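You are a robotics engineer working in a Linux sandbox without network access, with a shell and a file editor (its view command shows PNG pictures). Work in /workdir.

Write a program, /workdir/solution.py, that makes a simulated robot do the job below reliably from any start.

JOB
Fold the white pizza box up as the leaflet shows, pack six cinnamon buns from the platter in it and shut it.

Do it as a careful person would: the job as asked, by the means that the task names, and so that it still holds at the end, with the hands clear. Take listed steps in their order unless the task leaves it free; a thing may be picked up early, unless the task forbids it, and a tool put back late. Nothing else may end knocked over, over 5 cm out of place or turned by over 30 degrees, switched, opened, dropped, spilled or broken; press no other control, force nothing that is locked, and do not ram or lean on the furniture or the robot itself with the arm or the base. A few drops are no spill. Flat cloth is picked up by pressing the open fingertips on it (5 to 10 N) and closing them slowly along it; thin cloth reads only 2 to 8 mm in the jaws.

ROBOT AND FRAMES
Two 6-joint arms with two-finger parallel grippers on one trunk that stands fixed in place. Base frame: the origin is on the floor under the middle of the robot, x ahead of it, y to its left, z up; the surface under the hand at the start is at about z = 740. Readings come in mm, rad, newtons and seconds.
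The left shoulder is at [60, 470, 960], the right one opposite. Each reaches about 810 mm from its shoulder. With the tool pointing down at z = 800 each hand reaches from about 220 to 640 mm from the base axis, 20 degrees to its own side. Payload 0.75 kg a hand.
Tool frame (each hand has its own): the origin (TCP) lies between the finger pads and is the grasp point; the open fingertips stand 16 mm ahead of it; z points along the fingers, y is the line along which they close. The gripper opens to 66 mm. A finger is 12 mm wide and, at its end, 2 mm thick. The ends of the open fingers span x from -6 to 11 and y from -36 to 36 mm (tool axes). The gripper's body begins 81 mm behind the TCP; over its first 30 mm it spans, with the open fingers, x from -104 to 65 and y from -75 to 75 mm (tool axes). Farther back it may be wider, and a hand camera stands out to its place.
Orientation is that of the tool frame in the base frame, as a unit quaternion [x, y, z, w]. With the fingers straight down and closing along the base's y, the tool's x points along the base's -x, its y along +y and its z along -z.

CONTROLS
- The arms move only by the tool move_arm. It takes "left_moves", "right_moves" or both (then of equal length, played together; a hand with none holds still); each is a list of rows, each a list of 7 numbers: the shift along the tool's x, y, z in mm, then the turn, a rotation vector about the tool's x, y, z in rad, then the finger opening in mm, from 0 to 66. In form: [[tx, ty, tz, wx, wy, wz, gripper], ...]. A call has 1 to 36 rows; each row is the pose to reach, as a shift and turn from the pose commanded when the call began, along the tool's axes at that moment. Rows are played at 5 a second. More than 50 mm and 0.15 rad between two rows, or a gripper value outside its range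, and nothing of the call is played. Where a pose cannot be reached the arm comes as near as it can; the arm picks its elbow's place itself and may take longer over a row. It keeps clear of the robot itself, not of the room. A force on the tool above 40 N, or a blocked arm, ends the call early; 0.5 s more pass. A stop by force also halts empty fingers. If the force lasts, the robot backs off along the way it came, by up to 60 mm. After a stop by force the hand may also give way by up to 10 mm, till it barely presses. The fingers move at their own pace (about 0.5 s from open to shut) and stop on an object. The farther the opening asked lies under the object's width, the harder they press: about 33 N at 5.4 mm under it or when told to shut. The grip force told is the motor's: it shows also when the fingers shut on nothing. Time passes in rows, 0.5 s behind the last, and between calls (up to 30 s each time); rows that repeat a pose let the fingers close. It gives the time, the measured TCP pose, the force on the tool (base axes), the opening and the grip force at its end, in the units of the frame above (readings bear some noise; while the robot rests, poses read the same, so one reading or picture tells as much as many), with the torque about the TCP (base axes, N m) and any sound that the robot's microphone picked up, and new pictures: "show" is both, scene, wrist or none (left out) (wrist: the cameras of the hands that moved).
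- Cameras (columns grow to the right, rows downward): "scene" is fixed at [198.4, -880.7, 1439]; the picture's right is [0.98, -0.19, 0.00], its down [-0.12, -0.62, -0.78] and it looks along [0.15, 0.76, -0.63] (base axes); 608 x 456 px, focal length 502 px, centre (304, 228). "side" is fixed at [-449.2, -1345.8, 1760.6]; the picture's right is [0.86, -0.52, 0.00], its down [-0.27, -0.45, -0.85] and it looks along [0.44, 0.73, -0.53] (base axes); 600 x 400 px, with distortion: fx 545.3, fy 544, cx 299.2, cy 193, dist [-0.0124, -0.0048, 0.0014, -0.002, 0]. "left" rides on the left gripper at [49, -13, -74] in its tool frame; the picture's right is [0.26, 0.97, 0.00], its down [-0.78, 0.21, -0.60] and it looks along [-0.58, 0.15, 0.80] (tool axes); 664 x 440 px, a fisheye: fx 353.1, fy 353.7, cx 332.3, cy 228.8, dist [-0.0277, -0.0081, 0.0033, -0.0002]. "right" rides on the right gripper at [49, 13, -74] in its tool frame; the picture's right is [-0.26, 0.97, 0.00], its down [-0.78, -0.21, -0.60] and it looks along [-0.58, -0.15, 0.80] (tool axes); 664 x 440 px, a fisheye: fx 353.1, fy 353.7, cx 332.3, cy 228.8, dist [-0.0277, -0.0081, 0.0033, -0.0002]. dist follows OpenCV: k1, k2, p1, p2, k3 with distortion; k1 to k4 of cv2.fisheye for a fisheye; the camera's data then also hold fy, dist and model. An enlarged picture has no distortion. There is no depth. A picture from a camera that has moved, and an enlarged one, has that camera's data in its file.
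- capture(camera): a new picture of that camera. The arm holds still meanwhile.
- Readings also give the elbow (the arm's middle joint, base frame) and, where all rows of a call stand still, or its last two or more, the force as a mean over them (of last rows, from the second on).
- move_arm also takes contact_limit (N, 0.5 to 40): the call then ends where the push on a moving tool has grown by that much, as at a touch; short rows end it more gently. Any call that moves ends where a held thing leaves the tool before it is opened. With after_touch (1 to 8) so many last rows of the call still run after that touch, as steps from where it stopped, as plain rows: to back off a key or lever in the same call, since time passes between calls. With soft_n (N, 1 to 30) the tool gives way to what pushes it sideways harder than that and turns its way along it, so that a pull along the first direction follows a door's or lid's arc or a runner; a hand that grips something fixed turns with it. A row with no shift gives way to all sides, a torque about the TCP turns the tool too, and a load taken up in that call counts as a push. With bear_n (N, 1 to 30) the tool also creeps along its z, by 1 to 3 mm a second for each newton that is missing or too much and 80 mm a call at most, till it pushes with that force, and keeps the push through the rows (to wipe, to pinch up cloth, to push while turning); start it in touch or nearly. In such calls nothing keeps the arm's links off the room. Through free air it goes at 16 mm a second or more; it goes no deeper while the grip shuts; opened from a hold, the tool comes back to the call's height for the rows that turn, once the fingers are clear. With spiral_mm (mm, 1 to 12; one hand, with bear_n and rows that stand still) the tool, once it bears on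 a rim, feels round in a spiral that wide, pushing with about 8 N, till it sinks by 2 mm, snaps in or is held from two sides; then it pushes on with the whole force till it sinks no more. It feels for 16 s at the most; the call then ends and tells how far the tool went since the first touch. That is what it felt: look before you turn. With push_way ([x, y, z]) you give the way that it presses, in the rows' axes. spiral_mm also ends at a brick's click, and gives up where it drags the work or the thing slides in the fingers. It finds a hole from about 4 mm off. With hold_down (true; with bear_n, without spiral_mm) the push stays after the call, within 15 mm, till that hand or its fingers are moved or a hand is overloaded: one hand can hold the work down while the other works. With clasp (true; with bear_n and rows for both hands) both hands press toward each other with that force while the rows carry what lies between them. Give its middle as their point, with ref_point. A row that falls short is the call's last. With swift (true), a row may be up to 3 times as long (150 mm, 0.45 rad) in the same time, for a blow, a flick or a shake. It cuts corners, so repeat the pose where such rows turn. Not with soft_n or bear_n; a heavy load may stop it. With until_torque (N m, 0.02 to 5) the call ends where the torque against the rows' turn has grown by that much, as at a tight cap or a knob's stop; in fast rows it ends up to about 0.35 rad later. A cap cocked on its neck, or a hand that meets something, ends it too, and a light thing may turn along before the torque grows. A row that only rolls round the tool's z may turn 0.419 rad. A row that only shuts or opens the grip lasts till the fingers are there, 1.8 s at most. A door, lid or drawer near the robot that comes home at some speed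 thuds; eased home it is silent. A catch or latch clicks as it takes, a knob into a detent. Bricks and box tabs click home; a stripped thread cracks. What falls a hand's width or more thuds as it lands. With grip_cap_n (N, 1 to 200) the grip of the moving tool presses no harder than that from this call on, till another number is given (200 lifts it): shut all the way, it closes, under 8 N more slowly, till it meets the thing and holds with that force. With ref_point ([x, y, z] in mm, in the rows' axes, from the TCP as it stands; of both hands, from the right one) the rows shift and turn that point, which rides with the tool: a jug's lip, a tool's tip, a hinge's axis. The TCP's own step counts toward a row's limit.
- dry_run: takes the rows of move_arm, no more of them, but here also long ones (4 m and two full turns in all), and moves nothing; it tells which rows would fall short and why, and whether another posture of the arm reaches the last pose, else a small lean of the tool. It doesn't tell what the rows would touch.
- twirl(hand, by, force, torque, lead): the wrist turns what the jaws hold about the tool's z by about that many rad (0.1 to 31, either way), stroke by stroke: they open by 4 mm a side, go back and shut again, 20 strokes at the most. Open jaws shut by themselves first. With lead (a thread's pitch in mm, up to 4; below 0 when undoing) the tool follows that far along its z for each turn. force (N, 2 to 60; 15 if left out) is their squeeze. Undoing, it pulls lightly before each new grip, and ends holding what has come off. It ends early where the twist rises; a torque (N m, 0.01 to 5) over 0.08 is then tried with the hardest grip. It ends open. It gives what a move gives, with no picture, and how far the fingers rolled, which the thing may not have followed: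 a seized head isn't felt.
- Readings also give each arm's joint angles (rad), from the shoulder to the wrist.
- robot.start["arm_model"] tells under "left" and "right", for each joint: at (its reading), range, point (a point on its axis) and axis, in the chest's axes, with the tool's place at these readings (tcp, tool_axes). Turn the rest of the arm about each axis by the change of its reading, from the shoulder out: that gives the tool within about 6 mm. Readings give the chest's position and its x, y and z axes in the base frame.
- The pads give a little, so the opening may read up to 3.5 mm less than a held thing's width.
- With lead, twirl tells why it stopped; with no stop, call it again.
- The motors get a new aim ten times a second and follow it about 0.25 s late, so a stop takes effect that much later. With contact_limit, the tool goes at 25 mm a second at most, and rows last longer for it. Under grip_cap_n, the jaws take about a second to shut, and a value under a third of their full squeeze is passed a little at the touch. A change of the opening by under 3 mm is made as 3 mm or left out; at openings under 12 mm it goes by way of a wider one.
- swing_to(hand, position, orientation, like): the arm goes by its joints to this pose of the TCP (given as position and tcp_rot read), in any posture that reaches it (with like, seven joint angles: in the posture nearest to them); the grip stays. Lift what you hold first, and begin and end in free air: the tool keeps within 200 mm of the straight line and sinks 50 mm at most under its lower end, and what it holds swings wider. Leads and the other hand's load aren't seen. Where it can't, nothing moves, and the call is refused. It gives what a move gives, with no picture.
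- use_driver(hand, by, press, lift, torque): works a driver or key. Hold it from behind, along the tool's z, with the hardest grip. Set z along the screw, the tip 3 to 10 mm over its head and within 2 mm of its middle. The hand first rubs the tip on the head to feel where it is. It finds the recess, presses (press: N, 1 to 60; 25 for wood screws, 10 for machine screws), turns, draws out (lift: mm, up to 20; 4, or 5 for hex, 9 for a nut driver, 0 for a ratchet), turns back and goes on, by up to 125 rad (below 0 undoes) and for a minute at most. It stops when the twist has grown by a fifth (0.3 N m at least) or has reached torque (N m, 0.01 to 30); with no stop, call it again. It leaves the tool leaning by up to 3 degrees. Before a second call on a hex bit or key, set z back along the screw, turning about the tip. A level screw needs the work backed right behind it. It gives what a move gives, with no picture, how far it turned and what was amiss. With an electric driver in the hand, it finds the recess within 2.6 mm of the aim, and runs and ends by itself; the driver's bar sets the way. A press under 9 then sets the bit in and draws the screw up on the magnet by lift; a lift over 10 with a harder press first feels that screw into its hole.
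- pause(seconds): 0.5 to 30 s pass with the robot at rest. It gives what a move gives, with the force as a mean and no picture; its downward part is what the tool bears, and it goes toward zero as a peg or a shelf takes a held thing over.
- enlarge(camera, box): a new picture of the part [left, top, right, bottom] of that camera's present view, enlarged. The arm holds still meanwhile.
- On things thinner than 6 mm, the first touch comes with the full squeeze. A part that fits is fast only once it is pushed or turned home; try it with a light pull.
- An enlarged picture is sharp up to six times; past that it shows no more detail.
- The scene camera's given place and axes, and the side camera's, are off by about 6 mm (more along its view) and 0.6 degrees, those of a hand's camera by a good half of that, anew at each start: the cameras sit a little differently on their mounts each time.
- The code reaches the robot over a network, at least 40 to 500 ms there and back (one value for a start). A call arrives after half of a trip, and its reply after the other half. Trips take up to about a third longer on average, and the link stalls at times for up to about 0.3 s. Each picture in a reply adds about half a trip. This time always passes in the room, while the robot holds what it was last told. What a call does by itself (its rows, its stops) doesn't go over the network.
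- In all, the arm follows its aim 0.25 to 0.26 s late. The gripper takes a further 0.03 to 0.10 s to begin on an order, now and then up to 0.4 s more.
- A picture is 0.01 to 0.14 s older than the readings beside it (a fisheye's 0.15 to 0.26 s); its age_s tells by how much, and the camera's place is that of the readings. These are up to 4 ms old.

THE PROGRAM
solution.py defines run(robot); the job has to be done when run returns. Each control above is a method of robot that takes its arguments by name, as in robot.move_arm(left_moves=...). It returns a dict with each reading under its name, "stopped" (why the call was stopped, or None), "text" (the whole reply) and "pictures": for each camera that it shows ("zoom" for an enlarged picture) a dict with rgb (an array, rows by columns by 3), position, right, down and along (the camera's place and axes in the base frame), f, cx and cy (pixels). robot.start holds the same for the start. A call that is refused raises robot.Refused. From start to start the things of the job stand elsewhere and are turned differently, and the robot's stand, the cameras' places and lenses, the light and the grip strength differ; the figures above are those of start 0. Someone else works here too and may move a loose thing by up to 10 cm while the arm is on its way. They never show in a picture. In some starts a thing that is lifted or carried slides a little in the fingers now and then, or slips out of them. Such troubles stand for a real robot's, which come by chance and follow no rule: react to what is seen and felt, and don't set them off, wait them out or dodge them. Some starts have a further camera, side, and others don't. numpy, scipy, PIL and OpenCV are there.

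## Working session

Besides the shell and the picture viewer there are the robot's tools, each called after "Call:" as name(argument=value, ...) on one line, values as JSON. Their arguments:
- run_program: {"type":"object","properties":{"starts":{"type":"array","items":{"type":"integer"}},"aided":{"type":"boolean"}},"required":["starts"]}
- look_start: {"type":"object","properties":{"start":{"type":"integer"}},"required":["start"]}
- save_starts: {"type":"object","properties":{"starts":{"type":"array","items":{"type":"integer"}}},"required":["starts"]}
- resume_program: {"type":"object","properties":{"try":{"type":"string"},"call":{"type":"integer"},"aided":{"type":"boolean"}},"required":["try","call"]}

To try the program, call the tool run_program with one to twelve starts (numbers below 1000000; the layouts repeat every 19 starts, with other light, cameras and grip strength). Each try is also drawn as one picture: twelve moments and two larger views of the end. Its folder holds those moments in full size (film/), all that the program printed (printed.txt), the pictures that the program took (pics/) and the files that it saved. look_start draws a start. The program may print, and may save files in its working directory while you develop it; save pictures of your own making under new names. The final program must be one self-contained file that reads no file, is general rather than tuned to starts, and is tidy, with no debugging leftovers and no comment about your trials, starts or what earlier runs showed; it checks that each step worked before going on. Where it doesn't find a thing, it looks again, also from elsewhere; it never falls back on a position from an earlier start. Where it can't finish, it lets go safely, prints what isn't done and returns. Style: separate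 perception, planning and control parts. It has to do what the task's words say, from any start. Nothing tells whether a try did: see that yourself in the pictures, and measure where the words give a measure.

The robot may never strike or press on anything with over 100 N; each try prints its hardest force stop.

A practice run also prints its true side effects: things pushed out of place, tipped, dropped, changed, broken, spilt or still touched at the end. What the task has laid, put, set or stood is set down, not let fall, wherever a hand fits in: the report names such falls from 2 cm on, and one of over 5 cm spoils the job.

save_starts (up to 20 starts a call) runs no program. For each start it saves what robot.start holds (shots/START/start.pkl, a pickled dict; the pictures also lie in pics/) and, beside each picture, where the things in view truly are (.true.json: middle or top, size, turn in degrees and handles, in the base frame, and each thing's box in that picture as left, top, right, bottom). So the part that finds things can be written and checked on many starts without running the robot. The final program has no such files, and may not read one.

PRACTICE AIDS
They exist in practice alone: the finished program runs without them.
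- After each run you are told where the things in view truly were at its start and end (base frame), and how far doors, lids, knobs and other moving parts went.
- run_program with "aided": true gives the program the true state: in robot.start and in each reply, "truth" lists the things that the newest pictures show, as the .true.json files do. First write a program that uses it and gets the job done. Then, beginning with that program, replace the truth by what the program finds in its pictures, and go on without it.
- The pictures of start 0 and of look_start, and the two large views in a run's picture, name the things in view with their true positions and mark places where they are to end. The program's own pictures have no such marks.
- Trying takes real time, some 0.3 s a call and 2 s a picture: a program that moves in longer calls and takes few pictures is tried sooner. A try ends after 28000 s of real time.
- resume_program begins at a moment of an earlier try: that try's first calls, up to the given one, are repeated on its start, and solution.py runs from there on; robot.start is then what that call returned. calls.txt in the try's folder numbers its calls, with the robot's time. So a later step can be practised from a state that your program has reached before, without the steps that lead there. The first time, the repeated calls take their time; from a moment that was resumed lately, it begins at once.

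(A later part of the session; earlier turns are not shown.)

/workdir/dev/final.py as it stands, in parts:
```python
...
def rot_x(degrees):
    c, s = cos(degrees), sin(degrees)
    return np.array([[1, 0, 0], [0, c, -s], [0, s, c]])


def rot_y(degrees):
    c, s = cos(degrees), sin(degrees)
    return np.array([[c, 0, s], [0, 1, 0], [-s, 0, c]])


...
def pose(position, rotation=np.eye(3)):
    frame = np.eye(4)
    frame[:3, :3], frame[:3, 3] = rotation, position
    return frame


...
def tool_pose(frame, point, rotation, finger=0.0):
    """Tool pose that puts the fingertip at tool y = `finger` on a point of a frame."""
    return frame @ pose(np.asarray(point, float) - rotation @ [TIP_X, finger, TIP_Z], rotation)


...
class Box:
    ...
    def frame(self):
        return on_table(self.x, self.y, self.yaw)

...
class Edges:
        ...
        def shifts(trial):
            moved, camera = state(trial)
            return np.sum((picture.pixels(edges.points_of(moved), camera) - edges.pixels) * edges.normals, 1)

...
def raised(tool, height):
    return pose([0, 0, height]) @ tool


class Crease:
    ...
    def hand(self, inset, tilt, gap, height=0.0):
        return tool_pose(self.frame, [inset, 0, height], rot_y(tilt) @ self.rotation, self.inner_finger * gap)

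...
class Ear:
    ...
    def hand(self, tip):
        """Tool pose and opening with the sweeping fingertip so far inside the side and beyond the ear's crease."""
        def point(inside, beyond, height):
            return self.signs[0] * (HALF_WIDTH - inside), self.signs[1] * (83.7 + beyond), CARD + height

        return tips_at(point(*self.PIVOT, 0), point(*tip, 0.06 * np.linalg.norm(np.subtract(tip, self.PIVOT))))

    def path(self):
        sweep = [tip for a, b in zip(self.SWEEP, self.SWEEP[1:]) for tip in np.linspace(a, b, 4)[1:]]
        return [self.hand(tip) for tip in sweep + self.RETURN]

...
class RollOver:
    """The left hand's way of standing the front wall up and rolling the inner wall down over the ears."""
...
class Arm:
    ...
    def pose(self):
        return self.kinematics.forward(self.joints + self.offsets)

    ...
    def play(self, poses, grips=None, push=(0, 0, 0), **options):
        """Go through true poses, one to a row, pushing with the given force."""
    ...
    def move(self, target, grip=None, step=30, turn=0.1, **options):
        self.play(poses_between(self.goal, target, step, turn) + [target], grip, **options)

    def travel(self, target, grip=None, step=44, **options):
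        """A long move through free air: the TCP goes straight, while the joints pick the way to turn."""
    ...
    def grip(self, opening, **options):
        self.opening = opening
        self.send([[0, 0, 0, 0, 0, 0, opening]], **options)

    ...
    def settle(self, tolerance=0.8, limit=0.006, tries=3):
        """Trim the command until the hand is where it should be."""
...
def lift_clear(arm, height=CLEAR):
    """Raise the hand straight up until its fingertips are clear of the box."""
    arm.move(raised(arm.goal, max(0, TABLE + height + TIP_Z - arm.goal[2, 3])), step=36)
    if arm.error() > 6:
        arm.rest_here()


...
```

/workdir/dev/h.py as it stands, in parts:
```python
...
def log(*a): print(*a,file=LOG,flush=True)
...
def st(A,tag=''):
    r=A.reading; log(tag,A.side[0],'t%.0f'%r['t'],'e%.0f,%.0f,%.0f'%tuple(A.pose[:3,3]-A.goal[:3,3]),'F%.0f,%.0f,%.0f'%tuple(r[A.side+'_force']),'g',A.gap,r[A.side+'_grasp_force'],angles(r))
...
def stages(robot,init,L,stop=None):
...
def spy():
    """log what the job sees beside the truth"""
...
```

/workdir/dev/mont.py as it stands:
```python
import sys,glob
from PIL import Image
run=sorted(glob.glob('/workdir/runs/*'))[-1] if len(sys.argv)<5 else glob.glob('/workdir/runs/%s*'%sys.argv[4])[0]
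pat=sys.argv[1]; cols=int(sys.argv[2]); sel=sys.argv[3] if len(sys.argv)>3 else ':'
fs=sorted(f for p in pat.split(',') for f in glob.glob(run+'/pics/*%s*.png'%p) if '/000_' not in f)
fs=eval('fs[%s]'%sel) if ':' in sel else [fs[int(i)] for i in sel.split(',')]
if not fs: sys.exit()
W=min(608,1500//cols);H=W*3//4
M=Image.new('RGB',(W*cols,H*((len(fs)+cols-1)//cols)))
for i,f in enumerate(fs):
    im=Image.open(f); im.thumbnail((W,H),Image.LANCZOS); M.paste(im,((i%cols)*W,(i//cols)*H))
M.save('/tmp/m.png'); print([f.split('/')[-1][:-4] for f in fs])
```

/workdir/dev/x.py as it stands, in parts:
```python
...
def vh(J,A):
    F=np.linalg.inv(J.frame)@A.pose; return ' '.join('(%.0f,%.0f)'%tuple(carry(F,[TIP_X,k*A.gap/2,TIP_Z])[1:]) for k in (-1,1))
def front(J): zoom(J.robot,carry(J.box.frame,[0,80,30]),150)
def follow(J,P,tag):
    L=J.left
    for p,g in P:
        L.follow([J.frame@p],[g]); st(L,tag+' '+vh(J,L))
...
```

```bash
cd /workdir && dev/L 70; python3 dev/mont.py zoom 3
```

```text
runs/045_start12
== ridge
ridge (56,92) (86,43) l t885 e-1,-2,2 F1,1,4 g 57.2 1.1 [322 -171 741 1 t0] fw 94 iw 76 lfe 104 ls 76 rfe 104 rs 75
ridge (64,81) (86,42) l t886 e-1,-2,1 F1,1,4 g 44.8 0.5 [322 -171 741 1 t0] fw 93 iw 76 lfe 103 ls 76 rfe 102 rs 75
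ridge (70,71) (86,41) l t888 e-1,-2,1 F2,2,4 g 34.2 0.9 [322 -171 741 1 t0] fw 94 iw 76 lfe 104 ls 76 rfe 103 rs 75
ridge (73,66) (87,41) l t889 e-1,-1,1 F-1,5,-7 g 28.4 1.0 [322 -171 741 1 t0] fw 92 iw 76 lfe 99 ls 75 rfe 100 rs 75
p8 (72,65) (87,40) l t890 e-1,-0,1 F-5,14,12 g 29.4 3.3 [322 -171 741 1 t0] fw 93 iw 75 lfe 100 ls 76 rfe 101 rs 75 wt 2
p20 (72,64) (87,38) l t892 e-1,-1,-0 F-4,15,23 g 30.6 7.8 [322 -171 741 1 t0] fw 93 iw 75 lfe 101 ls 76 rfe 102 rs 76 wt 5
wait (71,62) (87,36) l t903 e-1,-1,-2 F-1,11,20 g 30.8 8.1 [322 -171 741 1 t0] fw 93 iw 84 lfe 104 ls 78 rfe 104 rs 78 wt 5
   zoom [322 -171 741 1 t0] fw 93 iw 84 lfe 104 ls 78 rfe 104 rs 78 wt 5
CKPT ridge call 484 t905 real 28 [322 -171 741 1 t0] fw 93 iw 85 lfe 104 ls 78 rfe 104 rs 78 wt 5
== square2
R up r t907 e-0,1,0 F0,-1,-8 g 9.4 0.0 [322 -171 741 1 t0] fw 93 iw 85 lfe 104 ls 78 rfe 104 rs 78 wt 5
margin 19.181400299072266
at r t913 e0,-0,-0 F3,1,4 g 55.8 0.1 [322 -171 741 1 t0] fw 93 iw 86 lfe 104 ls 79 rfe 104 wt 5
grip r t918 e-0,-2,-2 F1,-2,3 g 2.8 13.9 [320 -174 741 1 t0] fw 91 iw 90 lfe 107 ls 87 rfe 102 wt 5
open r t920 e0,-3,-2 F0,-1,-0 g 43.8 0.0 [320 -174 741 1 t0] fw 91 iw 92 lfe 106 ls 87 rfe 101 wt 5
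margin -27.748784437851555
at r t928 e0,-2,32 F1,1,4 g 56.0 0.2 [320 -174 742 1 t0] fw 89 iw 117 lfe 89 rbe -3 rfe 89 rs 84 wt 7
grip r t933 e-2,-2,31 F-2,-0,3 g 2.0 14.8 [320 -174 742 1 t0] fw 88 iw 119 lfe 89 rbe -3 rfe 90 rs 92 wt 7
open r t934 e-2,-2,31 F0,-0,3 g 44.4 0.1 [320 -174 742 1 t0] fw 88 iw 119 lfe 89 rbe -3 rfe 89 rs 85 wt 7
hold r t943 e1,1,1 F-5,-2,20 g 7.6 0.0 [320 -174 741 1 t0] fw 88 iw 120 lfe 89 ls 85 rfe 89 rs 85 wt 6
(71,62) (87,36) l t903 e-1,-1,-2 F-1,11,20 g 30.8 8.1 [322 -171 741 1 t0] fw 93 iw 84 lfe 104 ls 78 rfe 104 rs 78 wt 5
   zoom [320 -174 741 1 t0] fw 88 iw 120 lfe 89 ls 85 rfe 89 rs 85 wt 6
CKPT square2 call 504 t944 real 50 [320 -174 741 1 t0] fw 88 iw 120 lfe 89 ls 85 rfe 89 rs 85 wt 6
['544_zoom', '564_zoom']
```

View /tmp/m.png

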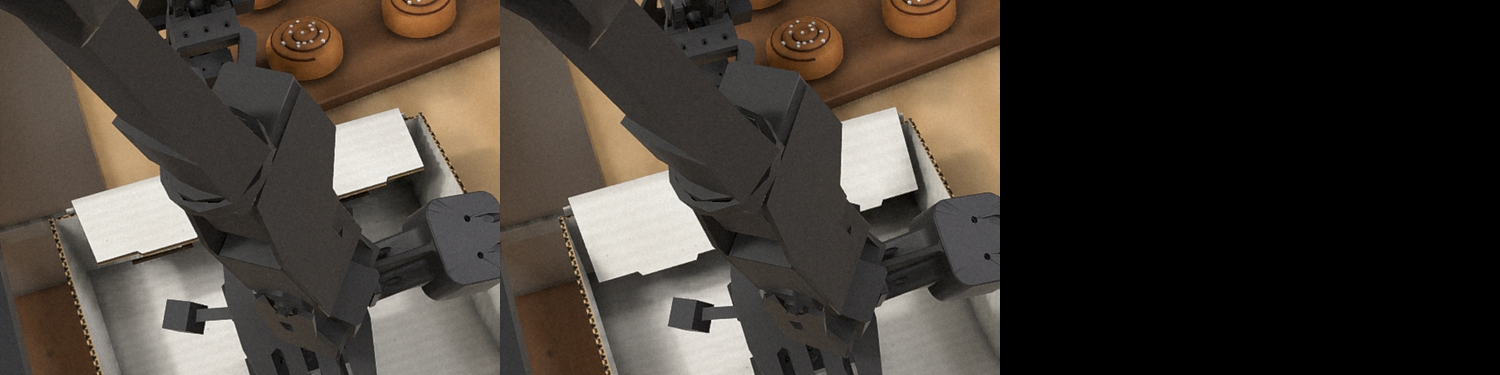

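```bash
cd /workdir; ls runs | tail -3; cat solution.py
```

```text
043_start12
044_start12
045_start12
import sys; sys.path.insert(0,'/workdir/dev')
from x import *
spy()
def run(robot): stages(robot,Job,[('raising',raising),('ridge',ridge),('square2',square2)])
```

```bash
cd /workdir && cat >> dev/x.py <<'E'
def rolling2(J):
    L=J.left; L.play([L.pose]*2,L.gap,(0,-2,-6)); st(L,'ease '+vh(J,L))
    P=[RollOver.hand((87,h),inner) for h,inner in ((35,(64,52)),(34,(58,45)),(32,(59,39)),(30,(62,35)),(27,(66,31)),(25,(71,28)),(25,(77,26)))]
    for k,(p,g) in enumerate(P):
        L.follow([J.frame@p],[g]); st(L,'roll '+vh(J,L))
    front(J); L.grip(0); st(L,'squeeze'); L.reading=J.robot.pause(seconds=3); st(L,'wait'); front(J)
E
cat > solution.py <<'E'
import sys; sys.path.insert(0,'/workdir/dev')
from x import *
spy()
def run(robot): stages(robot,Job,[('square2',square2),('rolling2',rolling2),('release',release)])
E
```

```text
(no output)
```

Call:
resume_program(try="045_start12", call=504, aided=true)

```text
start 12: the program ran to its end; ended at 988 s after 32 calls; force stops 0; side effects: none; picture: runs/046_start12/film.png
truly, at the start (base frame, mm): white pizza box middle [437.0, -230.0, 741.0], turned -178.0 degrees; cinnamon bun middle [392.0, 38.0, 762.0], turned 165.0 degrees; white pizza box inside top [437.0, -231.0, 743.0], turned -178.0 degrees; cinnamon bun middle [561.0, 63.0, 762.0], turned 73.0 degrees; cinnamon bun middle [477.0, 50.0, 762.0], turned -61.0 degrees; cinnamon bun middle [548.0, 146.0, 762.0], turned 6.0 degrees; cinnamon bun middle [380.0, 121.0, 762.0], turned 98.0 degrees; cinnamon bun middle [464.0, 133.0, 762.0], turned -128.0 degrees; white pizza box right front ear middle [305.0, -122.0, 741.0],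 turned to -0.0 degrees (shut 90.0, open 0.0); white pizza box right side middle [309.0, -234.0, 741.0], turned to 0.0 degrees (shut 90.0, open 0.0); white pizza box front wall middle [433.0, -116.0, 741.0], turned to -0.0 degrees (shut 90.0, open 0.0); white pizza box wall top middle [432.0, -86.0, 741.0], turned to -0.0 degrees (shut 90.0, open 0.0); white pizza box inner wall middle [431.0, -57.0, 741.0], turned to -0.0 degrees (shut 90.0, open 0.0); white pizza box right back ear middle [314.0, -347.0, 741.0], turned to 0.0 degrees (shut 90.0, open 0.0); white pizza box back wall middle [441.0, -343.0, 741.0], turned to -0.0 degrees (shut 90.0, open 0.0); platter middle [470.0, 92.0, 745.0], turned -82.0 degrees
truly, at the end (base frame, mm): white pizza box middle [318.0, -156.0, 742.0], turned -179.0 degrees; cinnamon bun middle [392.0, 38.0, 762.0], turned 165.0 degrees; white pizza box inside top [318.0, -157.0, 743.0], turned -179.0 degrees; cinnamon bun middle [561.0, 63.0, 762.0], turned 73.0 degrees; cinnamon bun middle [477.0, 50.0, 762.0], turned -61.0 degrees; cinnamon bun middle [548.0, 146.0, 762.0], turned 6.0 degrees; cinnamon bun middle [380.0, 121.0, 762.0], turned 98.0 degrees; cinnamon bun middle [464.0, 133.0, 762.0], turned -128.0 degrees; white pizza box inner wall middle [316.0, -62.0, 798.0], turned to 81.1 degrees (shut 90.0, open 0.0); white pizza box back wall middle [321.0, -269.0, 742.0], turned to -0.0 degrees (shut 90.0, open 0.0); white pizza box wall top middle [316.0, -37.0, 787.0], turned to 30.0 degrees (shut 90.0, open 0.0); white pizza box front wall middle [316.0, -53.0, 763.0], turned to 53.2 degrees (shut 90.0, open 0.0); white pizza box right side middle [213.0, -158.0, 768.0], turned to 82.4 degrees (shut 90.0, open 0.0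); white pizza box right front ear middle [240.0, -70.0, 772.0], turned to 81.9 degrees (shut 90.0, open 0.0); white pizza box left front ear middle [392.0, -67.0, 772.0], turned to 81.9 degrees (shut 90.0, open 0.0); white pizza box left side middle [423.0, -153.0, 768.0], turned to 82.4 degrees (shut 90.0, open 0.0)
truly, parts that move: white pizza box right front ear turns from 90 (shut) to 0 (open) degrees: -0 at the start, -0 to 103.9 on the way, 81.9 at the end; white pizza box right side turns from 90 (shut) to 0 (open) degrees: 0 at the start, 0 to 91.5 on the way, 82.4 at the end; white pizza box front wall turns from 90 (shut) to 0 (open) degrees: -0 at the start, -0 to 93.5 on the way, 53.2 at the end; white pizza box wall top turns from 90 (shut) to 0 (open) degrees: -0 at the start, -0.1 to 59.3 on the way, 30 at the end; white pizza box inner wall turns from 90 (shut) to 0 (open) degrees: -0 at the start, -0 to 128.8 on the way, 81.1 at the end; white pizza box right back ear turns from 90 (shut) to 0 (open) degrees: 0 at the start, -3.1 to 0 on the way, -3.1 at the end; white pizza box back wall turns from 90 (shut) to 0 (open) degrees: -0 at the start, -0.6 to -0 on the way, -0 at the end; white pizza box left front ear turns from 90 (shut) to 0 (open) degrees: 94.7 at the start, 81.9 to 107.2 on the way, 81.9 at the end
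```

```bash
cd /workdir && dev/L 70; python3 dev/mont.py zoom 3
```

```text
runs/046_start12
== rolling2
ease (71,54) (86,29) l t946 e-3,-0,-7 F2,2,2 g 29.6 4.7 [320 -174 741 1 t0] fw 88 iw 120 lfe 89 ls 85 rfe 89 rs 85 wt 4
roll (62,53) (85,36) l t950 e-4,-2,1 F8,-12,-5 g 29.2 2.5 [320 -174 741 1 t0] fw 90 iw 112 lfe 90 ls 85 rfe 90 rs 85 wt 4
roll (58,46) (86,35) l t952 e1,-1,1 F-0,2,5 g 29.6 1.2 [320 -174 741 1 t0] fw 90 iw 122 lfe 90 ls 84 rfe 90 rs 84 wt 4
roll (58,41) (85,34) l t956 e2,-1,2 F2,-7,9 g 27.6 4.4 [320 -174 741 1 t0] fw 90 iw 125 lfe 90 ls 85 rfe 90 rs 85 wt 10
  . 514 l t958 F4,-6,-0 g 27.6 4.5 stopped in row 1 (left hand): the held thing left the tool; the commanded pose is now the measured o  [321 -173 741
  . 516 l t961 F-2,6,0 g 25.6 5.2 stopped in row 2 (left hand): the held thing left the tool; the commanded pose is now the measured o  [321 -173 741 
roll (61,39) (86,33) l t962 e2,-1,3 F6,-12,4 g 25.4 4.9 [321 -173 741 1 t0] fw 90 iw 129 lfe 90 ls 86 rfe 90 rs 86 wt 12
roll (63,37) (85,33) l t966 e2,-2,6 F5,-8,10 g 22.4 7.4 [321 -173 741 1 t0] fw 90 iw 129 lfe 90 ls 86 rfe 90 rs 86 wt 18
roll (68,35) (86,32) l t970 e-0,-2,7 F-1,2,16 g 17.6 8.8 [319 -173 741 1 t0] fw 90 iw 126 lfe 90 ls 87 rfe 90 rs 87 wt 32
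roll (74,28) (85,27) l t974 e-0,-2,2 F4,-11,12 g 10.8 8.1 [319 -174 742 2 t0] fw 90 iw 122 lfe 90 ls 88 rfe 90 rs 88 wt 54
   zoom [319 -173 742 2 t0] fw 90 iw 121 lfe 90 ls 88 rfe 90 rs 88 wt 55
squeeze l t977 e-2,-1,-1 F-1,6,9 g 8.8 22.9 [319 -172 742 2 t0] fw 90 iw 121 lfe 90 ls 88 rfe 90 rs 88 wt 58
wait l t981 e-2,-0,-1 F3,-9,12 g 8.8 23.0 [319 -172 742 2 t0] fw 90 iw 120 lfe 90 ls 88 rfe 90 rs 88 wt 59
   zoom [319 -172 742 2 t0] fw 90 iw 120 lfe 90 ls 88 rfe 90 rs 88 wt 59
CKPT rolling2 call 532 t982 real 57 [319 -172 742 2 t0] fw 90 iw 120 lfe 90 ls 88 rfe 90 rs 88 wt 59
== release
open l t984 e-5,7,-16 F2,-3,4 g 30.0 0.6 [317 -155 742 2 t0] fw 89 iw 112 lfe 90 ls 88 rfe 90 rs 88 wt 42
up l t986 e0,0,0 F-0,5,-5 g 30.6 0.0 [318 -156 742 1 t0] fw 53 iw 81 lfe 82 ls 82 rfe 82 rs 82 wt 30
   zoom [318 -156 742 1 t0] fw 53 iw 81 lfe 82 ls 82 rfe 82 rs 82 wt 30
CKPT release call 536 t988 real 6 [318 -156 742 1 t0] fw 53 iw 81 lfe 82 ls 82 rfe 82 rs 82 wt 30
['591_zoom', '594_zoom', '598_zoom']
```

View /tmp/m.png

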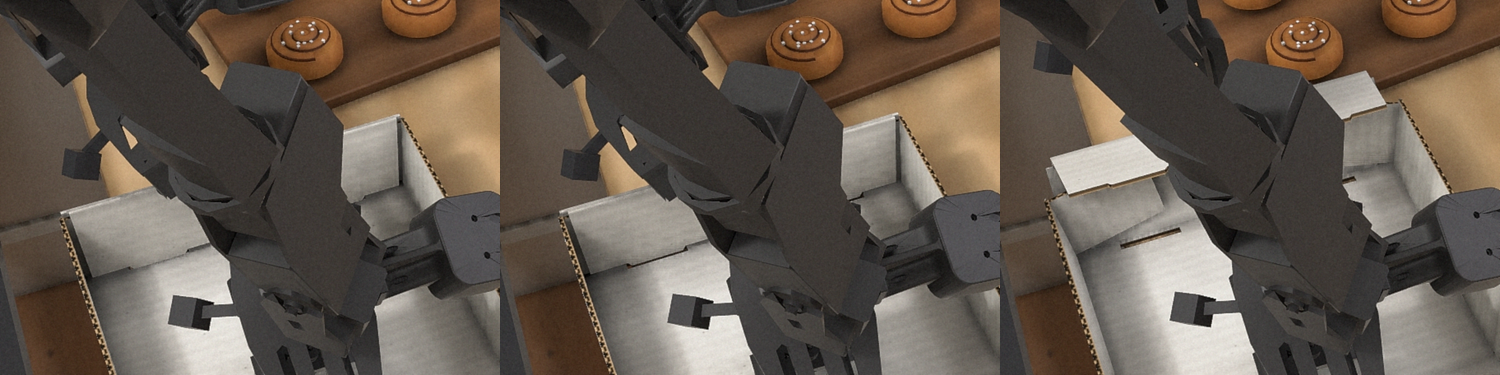

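```bash
cd /workdir
cat >> dev/x.py <<'E'
def seat(J):
    L=J.left; T=L.pose; L.trim*=0; J.robot.verbose=True
    for F in (10,20,28,34):
        L.play([raised(T,-F/8)]*4,0,(0,0,-F)); st(L,'push %d '%F+vh(J,L))
    front(J)
    L.play([L.pose]*3,0); st(L,'ease '+vh(J,L))
E
cat > solution.py <<'E'
import sys; sys.path.insert(0,'/workdir/dev')
from x import *
spy()
def run(robot): stages(robot,Job,[('rolling2',rolling2),('seat',seat),('release',release)])
E
```

```text
(no output)
```

Call:
resume_program(try="046_start12", call=532, aided=true)

```text
start 12: the program ran to its end; ended at 998 s after 12 calls; force stops 0; side effects: none; picture: runs/047_start12/film.png
truly, at the start (base frame, mm): white pizza box middle [437.0, -230.0, 741.0], turned -178.0 degrees; cinnamon bun middle [392.0, 38.0, 762.0], turned 165.0 degrees; white pizza box inside top [437.0, -231.0, 743.0], turned -178.0 degrees; cinnamon bun middle [561.0, 63.0, 762.0], turned 73.0 degrees; cinnamon bun middle [477.0, 50.0, 762.0], turned -61.0 degrees; cinnamon bun middle [548.0, 146.0, 762.0], turned 6.0 degrees; cinnamon bun middle [380.0, 121.0, 762.0], turned 98.0 degrees; cinnamon bun middle [464.0, 133.0, 762.0], turned -128.0 degrees; white pizza box right front ear middle [305.0, -122.0, 741.0], turned to -0.0 degrees (shut 90.0, open 0.0); white pizza box right side middle [309.0, -234.0, 741.0], turned to 0.0 degrees (shut 90.0, open 0.0); white pizza box front wall middle [433.0, -116.0, 741.0], turned to -0.0 degrees (shut 90.0, open 0.0); white pizza box wall top middle [432.0, -86.0, 741.0], turned to -0.0 degrees (shut 90.0, open 0.0); white pizza box inner wall middle [431.0, -57.0, 741.0], turned to -0.0 degrees (shut 90.0, open 0.0); white pizza box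 right back ear middle [314.0, -347.0, 741.0], turned to 0.0 degrees (shut 90.0, open 0.0); white pizza box back wall middle [441.0, -343.0, 741.0], turned to -0.0 degrees (shut 90.0, open 0.0); platter middle [470.0, 92.0, 745.0], turned -82.0 degrees
truly, at the end (base frame, mm): white pizza box middle [321.0, -164.0, 742.0], turned -179.0 degrees; cinnamon bun middle [392.0, 38.0, 762.0], turned 165.0 degrees; white pizza box inside top [321.0, -166.0, 743.0], turned -179.0 degrees; cinnamon bun middle [561.0, 63.0, 762.0], turned 73.0 degrees; cinnamon bun middle [477.0, 50.0, 762.0], turned -61.0 degrees; cinnamon bun middle [548.0, 146.0, 762.0], turned 6.0 degrees; cinnamon bun middle [380.0, 121.0, 762.0], turned 98.0 degrees; cinnamon bun middle [464.0, 133.0, 762.0], turned -128.0 degrees; white pizza box back wall middle [322.0, -278.0, 742.0], turned to -0.1 degrees (shut 90.0, open 0.0); white pizza box inner wall middle [319.0, -71.0, 798.0], turned to 80.2 degrees (shut 90.0, open 0.0); white pizza box right side middle [216.0, -166.0, 768.0], turned to 82.5 degrees (shut 90.0, open 0.0); white pizza box wall top middle [319.0, -46.0, 788.0], turned to 31.0 degrees (shut 90.0, open 0.0); white pizza box left side middle [426.0, -163.0, 768.0], turned to 82.5 degrees (shut 90.0, open 0.0); white pizza box right back ear middle [216.0, -279.0, 768.0], turned to -3.0 degrees (shut 90.0, open 0.0); white pizza box front wall middle [319.0, -62.0, 763.0], turned to 53.2 degrees (shut 90.0, open 0.0); white pizza box right front ear middle [243.0, -78.0, 772.0], turned to 81.9 degrees (shut 90.0, open 0.0)
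truly, parts that move: white pizza box right front ear turns from 90 (shut) to 0 (open) degrees: -0 at the start, -0 to 90.3 on the way, 81.9 at the end; white pizza box right side turns from 90 (shut) to 0 (open) degrees: 0 at the start, 0 to 88 on the way, 82.5 at the end; white pizza box front wall turns from 90 (shut) to 0 (open) degrees: -0 at the start, -0 to 90.5 on the way, 53.2 at the end; white pizza box wall top turns from 90 (shut) to 0 (open) degrees: -0 at the start, -0 to 60.7 on the way, 31 at the end; white pizza box inner wall turns from 90 (shut) to 0 (open) degrees: -0 at the start, -0 to 128.8 on the way, 80.2 at the end; white pizza box right back ear turns from 90 (shut) to 0 (open) degrees: 0 at the start, -3 to 0 on the way, -3 at the end; white pizza box back wall turns from 90 (shut) to 0 (open) degrees: -0 at the start, -0.6 to -0 on the way, -0.1 at the end; white pizza box left front ear turns from 90 (shut) to 0 (open) degrees: 89.3 at the start, 89.3 to 90.3 on the way, 89.5 at the end
```

```bash
cd /workdir && dev/L 70; python3 dev/mont.py zoom 3
```

```text
runs/047_start12
== seat
  . 533 l t984 F2,-4,5 g 8.8 23.1   [319 -172 742 2 t0] fw 90 iw 120 lfe 90 ls 88 rfe 90 rs 88 wt 60
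push 10 (77,25) (86,24) l t984 e0,0,1 F2,-4,5 g 8.8 23.1 [319 -172 742 2 t0] fw 90 iw 120 lfe 90 ls 88 rfe 90 rs 88 wt 60
  . 534 l t986 F4,-8,18 g 8.8 22.9   [319 -172 742 2 t0] fw 90 iw 120 lfe 90 ls 88 rfe 90 rs 88 wt 60
push 20 (77,25) (86,24) l t986 e0,0,3 F4,-8,18 g 8.8 22.9 [319 -172 742 2 t0] fw 90 iw 120 lfe 90 ls 88 rfe 90 rs 88 wt 60
  . 535 l t987 F-1,6,30 g 8.8 23.2   [319 -172 742 2 t0] fw 90 iw 120 lfe 90 ls 88 rfe 90 rs 88 wt 60
push 28 (78,24) (86,23) l t987 e0,0,3 F-1,6,30 g 8.8 23.2 [319 -172 742 2 t0] fw 90 iw 120 lfe 90 ls 88 rfe 90 rs 88 wt 60
  . 536 l t989 F2,-4,30 g 9.0 23.7   [319 -172 742 2 t0] fw 90 iw 119 lfe 90 ls 88 rfe 90 rs 88 wt 60
push 34 (77,15) (86,14) l t989 e0,0,-6 F2,-4,30 g 9.0 23.7 [319 -172 742 2 t0] fw 90 iw 119 lfe 90 ls 88 rfe 90 rs 88 wt 60
   zoom [319 -172 742 2 t0] fw 90 iw 119 lfe 90 ls 88 rfe 90 rs 88 wt 61
  . 539 l t991 F1,-5,0 g 9.0 23.8   [319 -172 742 2 t0] fw 90 iw 119 lfe 90 ls 88 rfe 90 rs 88 wt 61
ease (77,14) (86,13) l t991 e-1,0,-1 F1,-5,0 g 9.0 23.8 [319 -172 742 2 t0] fw 90 iw 119 lfe 90 ls 88 rfe 90 rs 88 wt 61
CKPT seat call 540 t993 real 15 [319 -172 742 2 t0] fw 90 iw 119 lfe 90 ls 88 rfe 90 rs 88 wt 61
== release
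  . 541 l t994 F-0,3,0 g 30.0 0.2   [318 -162 742 2 t0] fw 89 iw 111 lfe 90 ls 88 rfe 90 rs 88 wt 43
open l t994 e-1,0,-1 F-0,3,0 g 30.0 0.2 [318 -162 742 2 t0] fw 89 iw 111 lfe 90 ls 88 rfe 90 rs 88 wt 43
  . 542 l t997 F-1,3,-5 g 30.8 0.1   [321 -164 742 1 t0] fw 53 iw 80 ls 82 rbe -3 rfe 82 rs 82 wt 31
up l t997 e0,0,0 F-1,3,-5 g 30.8 0.1 [321 -164 742 1 t0] fw 53 iw 80 ls 82 rbe -3 rfe 82 rs 82 wt 31
   zoom [321 -164 742 1 t0] fw 53 iw 80 ls 82 rbe -3 rfe 82 rs 82 wt 31
CKPT release call 544 t998 real 6 [321 -164 742 1 t0] fw 53 iw 80 ls 82 rbe -3 rfe 82 rs 82 wt 31
['603_zoom', '608_zoom']
```

```bash
cd /workdir && cat >> dev/x.py <<'E'
def seat(J):
    R,L=J.right,J.left; J.robot.verbose=True; L.trim*=0
    L.play([L.pose]*2,0,(0,0,-3),grip_cap_n=8); st(L,'light '+vh(J,L))
    lift_clear(R,120); st(R,'R up')
    T=J.frame@tool_pose(np.eye(4),[82,80.5,58],rot_y(18)@DOWN)
    R.travel(raised(pose([0,-90,0])@T,50),0,grip_cap_n=20); R.travel(raised(T,20)); R.move(raised(T,6)); R.settle(1); st(R,'over')
    for F in (8,16,24,32):
        R.play([T]*3,0,(0,0,-F)); st(R,'push %d '%F+vh(J,R))
    front(J)
    R.move(raised(T,20)); R.travel(raised(pose([0,-90,0])@T,50)); st(R,'off')
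E
true
```

```text
(no output)
```

Call:
resume_program(try="046_start12", call=532, aided=true)

```text
start 12: the program ran to its end; ended at 1001 s after 14 calls; force stops 1, the hardest at 40 N; side effects: buns box front is still touched; buns box inner is still touched; picture: runs/048_start12/film.png
truly, at the start (base frame, mm): white pizza box middle [437.0, -230.0, 741.0], turned -178.0 degrees; cinnamon bun middle [392.0, 38.0, 762.0], turned 165.0 degrees; white pizza box inside top [437.0, -231.0, 743.0], turned -178.0 degrees; cinnamon bun middle [561.0, 63.0, 762.0], turned 73.0 degrees; cinnamon bun middle [477.0, 50.0, 762.0], turned -61.0 degrees; cinnamon bun middle [548.0, 146.0, 762.0], turned 6.0 degrees; cinnamon bun middle [380.0, 121.0, 762.0], turned 98.0 degrees; cinnamon bun middle [464.0, 133.0, 762.0], turned -128.0 degrees; white pizza box right front ear middle [305.0, -122.0, 741.0], turned to -0.0 degrees (shut 90.0, open 0.0); white pizza box right side middle [309.0, -234.0, 741.0], turned to 0.0 degrees (shut 90.0, open 0.0); white pizza box front wall middle [433.0, -116.0, 741.0], turned to -0.0 degrees (shut 90.0, open 0.0); white pizza box wall top middle [432.0, -86.0, 741.0], turned to -0.0 degrees (shut 90.0, open 0.0); white pizza box inner wall middle [431.0, -57.0, 741.0], turned to -0.0 degrees (shut 90.0, open 0.0); white pizza box right back ear middle [314.0, -347.0, 741.0], turned to 0.0 degrees (shut 90.0, open 0.0); white pizza box back wall middle [441.0, -343.0, 741.0], turned to -0.0 degrees (shut 90.0, open 0.0); platter middle [470.0, 92.0, 745.0], turned -82.0 degrees
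truly, at the end (base frame, mm): white pizza box middle [316.0, -172.0, 748.0], turned -179.0 degrees; cinnamon bun middle [392.0, 38.0, 762.0], turned 165.0 degrees; white pizza box inside top [316.0, -174.0, 749.0], turned -179.0 degrees; cinnamon bun middle [561.0, 63.0, 762.0], turned 73.0 degrees; cinnamon bun middle [477.0, 50.0, 762.0], turned -61.0 degrees; cinnamon bun middle [548.0, 146.0, 762.0], turned 6.0 degrees; cinnamon bun middle [380.0, 121.0, 762.0], turned 98.0 degrees; cinnamon bun middle [464.0, 133.0, 762.0], turned -128.0 degrees; white pizza box inner wall middle [315.0, -90.0, 772.0], turned to 118.3 degrees (shut 90.0, open 0.0); white pizza box front wall middle [315.0, -84.0, 769.0], turned to 90.4 degrees (shut 90.0, open 0.0); white pizza box wall top middle [315.0, -86.0, 797.0], turned to 61.3 degrees (shut 90.0, open 0.0); white pizza box left front ear middle [388.0, -86.0, 769.0], turned to 90.0 degrees (shut 90.0, open 0.0); white pizza box right front ear middle [242.0, -88.0, 770.0], turned to 90.0 degrees (shut 90.0, open 0.0); white pizza box left side middle [418.0, -169.0, 774.0], turned to 88.0 degrees (shut 90.0, open 0.0); white pizza box right side middle [214.0, -172.0, 775.0], turned to 88.0 degrees (shut 90.0, open 0.0); white pizza box left back ear middle [420.0, -281.0, 781.0], turned to -0.7 degrees (shut 90.0, open 0.0)
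truly, parts that move: white pizza box right front ear turns from 90 (shut) to 0 (open) degrees: -0 at the start, -0 to 90 on the way, 90 at the end; white pizza box right side turns from 90 (shut) to 0 (open) degrees: 0 at the start, 0 to 88 on the way, 88 at the end; white pizza box front wall turns from 90 (shut) to 0 (open) degrees: -0 at the start, -0 to 90.5 on the way, 90.4 at the end; white pizza box wall top turns from 90 (shut) to 0 (open) degrees: -0 at the start, -0 to 61.4 on the way, 61.3 at the end; white pizza box inner wall turns from 90 (shut) to 0 (open) degrees: -0 at the start, -0 to 120.1 on the way, 118.3 at the end; white pizza box right back ear turns from 90 (shut) to 0 (open) degrees: 0 at the start, -3 to 0 on the way, -3 at the end; white pizza box back wall turns from 90 (shut) to 0 (open) degrees: -0 at the start, -1.8 to -0 on the way, -1.8 at the end; white pizza box left side turns from 90 (shut) to 0 (open) degrees: 87.9 at the start, 87.9 to 88 on the way, 88 at the end
```

```bash
cd /workdir && dev/L 70 | grep -v '^  \. .*g [0-9.]* [0-9.]*   \['; python3 dev/mont.py zoom 3
```

```text
runs/048_start12
== seat
light (77,25) (86,24) l t984 e0,0,-0 F-2,6,-0 g 8.8 23.0 [319 -172 742 2 t0] fw 90 iw 120 ls 88 rbe -3 rfe 90 rs 88 wt 59
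R up r t986 e0,0,0 F-0,1,-6 g 9.2 0.0 [318 -172 745 2 t2] bw -2 fw 90 iw 120 ls 88 rbe -3 rfe 90 rs 88 wt 60
over r t994 e-1,-0,-2 F6,4,3 g 0.0 23.9 [317 -174 746 1 t3] bw -2 fw 90 iw 120 ls 88 rfe 90 rs 88 wt 60
push 8 (81,61) (81,61) r t996 e-1,0,3 F-10,-11,13 g 0.0 23.9 [317 -174 747 1 t4] bw -2 fw 90 iw 119 ls 88 rfe 90 rs 88 wt 60
push 16 (81,61) (81,61) r t997 e-1,1,3 F7,4,19 g 0.0 23.7 [317 -174 748 1 t4] bw -2 fw 90 iw 118 ls 88 rfe 90 rs 88 wt 61
push 24 (81,61) (81,61) r t998 e-1,1,3 F-4,-6,28 g 0.0 23.6 [317 -173 748 1 t4] bw -2 fw 90 iw 118 ls 88 rfe 90 rs 88 wt 61
  . 544 r t1000 F-2,-2,3 g 0.0 23.9 stopped in row 3 (right hand): the force on the tool passed its limit at 40 N (the readings are from  [317 -173 74
    ~~^^^^^^^^^^^^^^^^^^^^^^^^
  File "/workdir/dev/final.py", line 1014, in play
    steps = steps[self.send(rows, **options):]
                  ~~~~~~~~~^^^^^^^^^^^^^^^^^
  File "/workdir/dev/final.py", line 999, in send
    raise Stopped(why)
final.Stopped: stopped in row 3 (right hand): the force on the tool passed its limit at 40 N (the readings are from after the stop); the commanded pos

   zoom [316 -172 748 1 t4] fw 90 iw 118 lfe 90 ls 88 rfe 90 rs 88 wt 61
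['612_zoom']
```

```bash
cd /workdir && cat >> dev/x.py <<'E'
def seat(J):
    R,L=J.right,J.left; J.robot.verbose=True; L.trim*=0
    p=J.frame@RollOver.hand((87.5,25),(78.5,25))[0]
    L.move(p); L.settle(1); st(L,'level '+vh(J,L))
    lift_clear(R,120); st(R,'R up')
    T=J.frame@tool_pose(np.eye(4),[82,80.5,58],rot_y(18)@DOWN)
    R.travel(raised(pose([0,-90,0])@T,50),0,grip_cap_n=20); R.travel(raised(T,20)); R.move(raised(T,6)); R.settle(1); st(R,'over')
    R.play([T]*3,0,(0,0,-10)); st(R,'push 10 '+vh(J,R))
    L.grip(13); st(L,'loose')
    for F in (16,24):
        R.play([raised(T,-2)]*3,0,(0,0,-F)); st(R,'push %d '%F+vh(J,R))
    L.grip(0,grip_cap_n=6); st(L,'close 6')
    L.reading=J.robot.pause(seconds=2); st(L,'wait'); front(J)
    R.move(raised(T,20)); R.travel(raised(pose([0,-90,0])@T,50)); st(R,'off')
E
true
```

```text
(no output)
```

Call:
resume_program(try="046_start12", call=532, aided=true)

```text
start 12: the program ran to its end; ended at 1019 s after 26 calls; force stops 0; side effects: none; picture: runs/049_start12/film.png
truly, at the start (base frame, mm): white pizza box middle [437.0, -230.0, 741.0], turned -178.0 degrees; cinnamon bun middle [392.0, 38.0, 762.0], turned 165.0 degrees; white pizza box inside top [437.0, -231.0, 743.0], turned -178.0 degrees; cinnamon bun middle [561.0, 63.0, 762.0], turned 73.0 degrees; cinnamon bun middle [477.0, 50.0, 762.0], turned -61.0 degrees; cinnamon bun middle [548.0, 146.0, 762.0], turned 6.0 degrees; cinnamon bun middle [380.0, 121.0, 762.0], turned 98.0 degrees; cinnamon bun middle [464.0, 133.0, 762.0], turned -128.0 degrees; white pizza box right front ear middle [305.0, -122.0, 741.0], turned to -0.0 degrees (shut 90.0, open 0.0); white pizza box right side middle [309.0, -234.0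, 741.0], turned to 0.0 degrees (shut 90.0, open 0.0); white pizza box front wall middle [433.0, -116.0, 741.0], turned to -0.0 degrees (shut 90.0, open 0.0); white pizza box wall top middle [432.0, -86.0, 741.0], turned to -0.0 degrees (shut 90.0, open 0.0); white pizza box inner wall middle [431.0, -57.0, 741.0], turned to -0.0 degrees (shut 90.0, open 0.0); white pizza box right back ear middle [314.0, -347.0, 741.0], turned to 0.0 degrees (shut 90.0, open 0.0); white pizza box back wall middle [441.0, -343.0, 741.0], turned to -0.0 degrees (shut 90.0, open 0.0); platter middle [470.0, 92.0, 745.0], turned -82.0 degrees
truly, at the end (base frame, mm): white pizza box middle [312.0, -184.0, 741.0], turned 178.0 degrees; cinnamon bun middle [392.0, 38.0, 762.0], turned 165.0 degrees; white pizza box inside top [312.0, -185.0, 743.0], turned 178.0 degrees; cinnamon bun middle [561.0, 63.0, 762.0], turned 73.0 degrees; cinnamon bun middle [477.0, 50.0, 762.0], turned -61.0 degrees; cinnamon bun middle [548.0, 146.0, 762.0], turned 6.0 degrees; cinnamon bun middle [380.0, 121.0, 762.0], turned 98.0 degrees; cinnamon bun middle [464.0, 133.0, 762.0], turned -128.0 degrees; white pizza box inner wall middle [316.0, -90.0, 797.0], turned to 81.1 degrees (shut 90.0, open 0.0); white pizza box left side middle [416.0, -188.0, 768.0], turned to 84.0 degrees (shut 90.0, open 0.0); white pizza box wall top middle [317.0, -65.0, 788.0], turned to 32.0 degrees (shut 90.0, open 0.0); white pizza box front wall middle [316.0, -81.0, 763.0], turned to 53.3 degrees (shut 90.0, open 0.0); white pizza box left front ear middle [391.0, -100.0, 771.0], turned to 83.0 degrees (shut 90.0, open 0.0); white pizza box right front ear middle [240.0, -94.0, 771.0], turned to 83.0 degrees (shut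 90.0, open 0.0); white pizza box left back ear middle [412.0, -301.0, 768.0], turned to -0.7 degrees (shut 90.0, open 0.0); white pizza box right side middle [208.0, -179.0, 768.0], turned to 84.0 degrees (shut 90.0, open 0.0)
truly, parts that move: white pizza box right front ear turns from 90 (shut) to 0 (open) degrees: -0 at the start, -0 to 90 on the way, 83 at the end; white pizza box right side turns from 90 (shut) to 0 (open) degrees: 0 at the start, 0 to 88 on the way, 84 at the end; white pizza box front wall turns from 90 (shut) to 0 (open) degrees: -0 at the start, -0 to 90.5 on the way, 53.3 at the end; white pizza box wall top turns from 90 (shut) to 0 (open) degrees: -0 at the start, -0 to 59.9 on the way, 32 at the end; white pizza box inner wall turns from 90 (shut) to 0 (open) degrees: -0 at the start, -0 to 121 on the way, 81.1 at the end; white pizza box right back ear turns from 90 (shut) to 0 (open) degrees: 0 at the start, -3 to 0 on the way, -3 at the end; white pizza box back wall turns from 90 (shut) to 0 (open) degrees: -0 at the start, -1.1 to 2.2 on the way, 0.8 at the end; white pizza box left side turns from 90 (shut) to 0 (open) degrees: 87.9 at the start, 84 to 88 on the way, 84 at the end
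```

```bash
cd /workdir && dev/L 70 | grep -v '^  \. .*g [0-9.]* [0-9.]*   \['; python3 dev/mont.py zoom 3
```

```text
runs/049_start12
== seat
level (78,29) (86,29) l t988 e1,-1,4 F-6,19,-1 g 8.4 22.5 [322 -171 744 2 t2] fw 90 iw 120 ls 88 rbe -3 rfe 90 rs 88 wt 60
R up r t990 e0,0,0 F-2,0,-7 g 9.2 0.1 [320 -174 746 1 t1] fw 90 iw 120 ls 88 rbe -3 rfe 90 rs 88 wt 60
over r t999 e1,-0,1 F13,14,-4 g 0.0 25.9 [317 -177 748 0 t1] fw 90 iw 120 ls 88 rfe 90 rs 88 wt 60
push 10 (79,58) (79,58) r t1001 e1,-2,-0 F-2,-1,13 g 0.0 25.8 [313 -178 749 0 t4] fw 90 iw 120 ls 88 rfe 90 rs 88 wt 60
loose l t1003 e-3,-7,6 F4,-10,-1 g 11.8 3.8 [312 -177 748 -1 t3] fw 90 iw 121 ls 88 rfe 90 rs 88 wt 53
push 16 (79,58) (79,58) r t1004 e1,-2,2 F2,2,19 g 0.0 25.0 [312 -177 748 -1 t3] fw 90 iw 121 ls 88 rfe 90 rs 88 wt 53
push 24 (79,57) (79,57) r t1006 e1,-1,1 F9,8,30 g 0.0 26.3 [312 -177 747 -1 t3] fw 90 iw 121 ls 88 rfe 90 rs 88 wt 53
close 6 l t1007 e-3,-7,6 F3,-8,0 g 11.8 4.1 [312 -177 747 -1 t3] fw 90 iw 121 ls 88 rfe 90 rs 88 wt 53
wait l t1010 e-3,-7,5 F3,-6,0 g 11.8 4.0 [312 -177 747 -1 t3] fw 90 iw 121 ls 88 rfe 90 rs 88 wt 53
   zoom [312 -177 747 -1 t3] fw 90 iw 121 lfe 90 ls 88 rfe 90 rs 88 wt 53
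off r t1013 e3,-3,1 F13,9,-3 g 0.0 25.3 [311 -177 744 -2 t1] fw 90 iw 121 lfe 90 ls 88 rfe 90 rs 88 wt 53
CKPT seat call 554 t1015 real 49 [311 -177 744 -2 t1] fw 90 iw 121 lfe 90 ls 88 rfe 90 rs 88 wt 53
== release
open l t1016 e-4,-7,6 F-4,13,1 g 29.8 0.0 [311 -171 741 -2 t0] fw 88 iw 107 lfe 89 ls 88 rfe 89 rs 88 wt 42
up l t1018 e0,0,0 F-1,1,-6 g 29.8 0.0 [312 -184 741 -2 t0] fw 53 iw 81 lfe 83 ls 84 rfe 83 rs 84 wt 32
   zoom [312 -184 741 -2 t0] fw 53 iw 81 lfe 83 ls 84 rfe 83 rs 84 wt 32
CKPT release call 558 t1019 real 5 [312 -184 741 -2 t0] fw 53 iw 81 lfe 83 ls 84 rfe 83 rs 84 wt 32
['617_zoom', '623_zoom']
```

```bash
cd /workdir
cat >> dev/x.py <<'E'
def seat(J):
    R,L=J.right,J.left; J.robot.verbose=True; L.trim*=0
    def at(h,lean): return J.frame@tool_pose(np.eye(4),[-5,82.5,h],rot_x(-lean)@DOWN@rot_y(-25))
    log(at(25,6),L.pose)
    L.grip(13); L.move(at(46,0),step=8); L.settle(1.5,L.LOAD_TRIM); st(L,'high '+vh(J,L))
    for cyc in range(2):
        L.play([at(46,l) for l in (6,12,18,24,30,30)],[14,15,16,17,18,18]) if cyc==0 else None
        st(L,'lean '+vh(J,L))
        L.grip(0,grip_cap_n=20); st(L,'squeeze '+vh(J,L))
        for F in (10,18):
            L.play([at(45,30)]*3,0,(0,-3,-F)); st(L,'push %d '%F+vh(J,L))
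        for l in (20,10,0,-4):
            L.play([at(45,l+5),at(45,l),at(45,l)],0,(0,-3,-18)); st(L,'lean %d '%l+vh(J,L))
        front(J)
        if J.robot.known['wall top']>85: break
    L.play([L.pose]*3,0); st(L,'ease '+vh(J,L))
E
true
```

```text
(no output)
```

Call:
resume_program(try="046_start12", call=532, aided=true)

```text
start 12: the program ran to its end; ended at 1023 s after 29 calls; force stops 0; side effects: none; picture: runs/050_start12/film.png
truly, at the start (base frame, mm): white pizza box middle [437.0, -230.0, 741.0], turned -178.0 degrees; cinnamon bun middle [392.0, 38.0, 762.0], turned 165.0 degrees; white pizza box inside top [437.0, -231.0, 743.0], turned -178.0 degrees; cinnamon bun middle [561.0, 63.0, 762.0], turned 73.0 degrees; cinnamon bun middle [477.0, 50.0, 762.0], turned -61.0 degrees; cinnamon bun middle [548.0, 146.0, 762.0], turned 6.0 degrees; cinnamon bun middle [380.0, 121.0, 762.0], turned 98.0 degrees; cinnamon bun middle [464.0, 133.0, 762.0], turned -128.0 degrees; white pizza box right front ear middle [305.0, -122.0, 741.0], turned to -0.0 degrees (shut 90.0, open 0.0); white pizza box right side middle [309.0, -234.0, 741.0], turned to 0.0 degrees (shut 90.0, open 0.0); white pizza box front wall middle [433.0, -116.0, 741.0], turned to -0.0 degrees (shut 90.0, open 0.0); white pizza box wall top middle [432.0, -86.0, 741.0], turned to -0.0 degrees (shut 90.0, open 0.0); white pizza box inner wall middle [431.0, -57.0, 741.0], turned to -0.0 degrees (shut 90.0, open 0.0); white pizza box right back ear middle [314.0, -347.0, 741.0], turned to 0.0 degrees (shut 90.0, open 0.0); white pizza box back wall middle [441.0, -343.0, 741.0], turned to -0.0 degrees (shut 90.0, open 0.0); platter middle [470.0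, 92.0, 745.0], turned -82.0 degrees
truly, at the end (base frame, mm): white pizza box middle [321.0, -176.0, 742.0], turned -179.0 degrees; cinnamon bun middle [392.0, 38.0, 762.0], turned 165.0 degrees; white pizza box inside top [322.0, -177.0, 743.0], turned -179.0 degrees; cinnamon bun middle [561.0, 63.0, 762.0], turned 73.0 degrees; cinnamon bun middle [477.0, 50.0, 762.0], turned -61.0 degrees; cinnamon bun middle [548.0, 146.0, 762.0], turned 6.0 degrees; cinnamon bun middle [380.0, 121.0, 762.0], turned 98.0 degrees; cinnamon bun middle [464.0, 133.0, 762.0], turned -128.0 degrees; white pizza box inner wall middle [319.0, -82.0, 797.0], turned to 81.1 degrees (shut 90.0, open 0.0); white pizza box wall top middle [319.0, -57.0, 787.0], turned to 32.0 degrees (shut 90.0, open 0.0); white pizza box back wall middle [324.0, -289.0, 742.0], turned to 0.0 degrees (shut 90.0, open 0.0); white pizza box right side middle [217.0, -178.0, 768.0], turned to 83.9 degrees (shut 90.0, open 0.0); white pizza box front wall middle [319.0, -73.0, 763.0], turned to 53.2 degrees (shut 90.0, open 0.0); white pizza box left side middle [426.0, -173.0, 768.0], turned to 83.9 degrees (shut 90.0, open 0.0); white pizza box right front ear middle [244.0, -90.0, 771.0], turned to 82.9 degrees (shut 90.0, open 0.0); white pizza box left front ear middle [395.0, -87.0, 771.0], turned to 82.9 degrees (shut 90.0, open 0.0)
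truly, parts that move: white pizza box right front ear turns from 90 (shut) to 0 (open) degrees: -0 at the start, -0 to 90 on the way, 82.9 at the end; white pizza box right side turns from 90 (shut) to 0 (open) degrees: 0 at the start, 0 to 88.7 on the way, 83.9 at the end; white pizza box front wall turns from 90 (shut) to 0 (open) degrees: -0 at the start, -0 to 90.5 on the way, 53.2 at the end; white pizza box wall top turns from 90 (shut) to 0 (open) degrees: -0 at the start, -0 to 59.3 on the way, 32 at the end; white pizza box inner wall turns from 90 (shut) to 0 (open) degrees: -0 at the start, -0 to 128.9 on the way, 81.1 at the end; white pizza box right back ear turns from 90 (shut) to 0 (open) degrees: 0 at the start, -3 to 0 on the way, -3 at the end; white pizza box back wall turns from 90 (shut) to 0 (open) degrees: -0 at the start, -1.5 to 1.5 on the way, 0 at the end; white pizza box left side turns from 90 (shut) to 0 (open) degrees: 87.9 at the start, 83.9 to 88.7 on the way, 83.9 at the end
```

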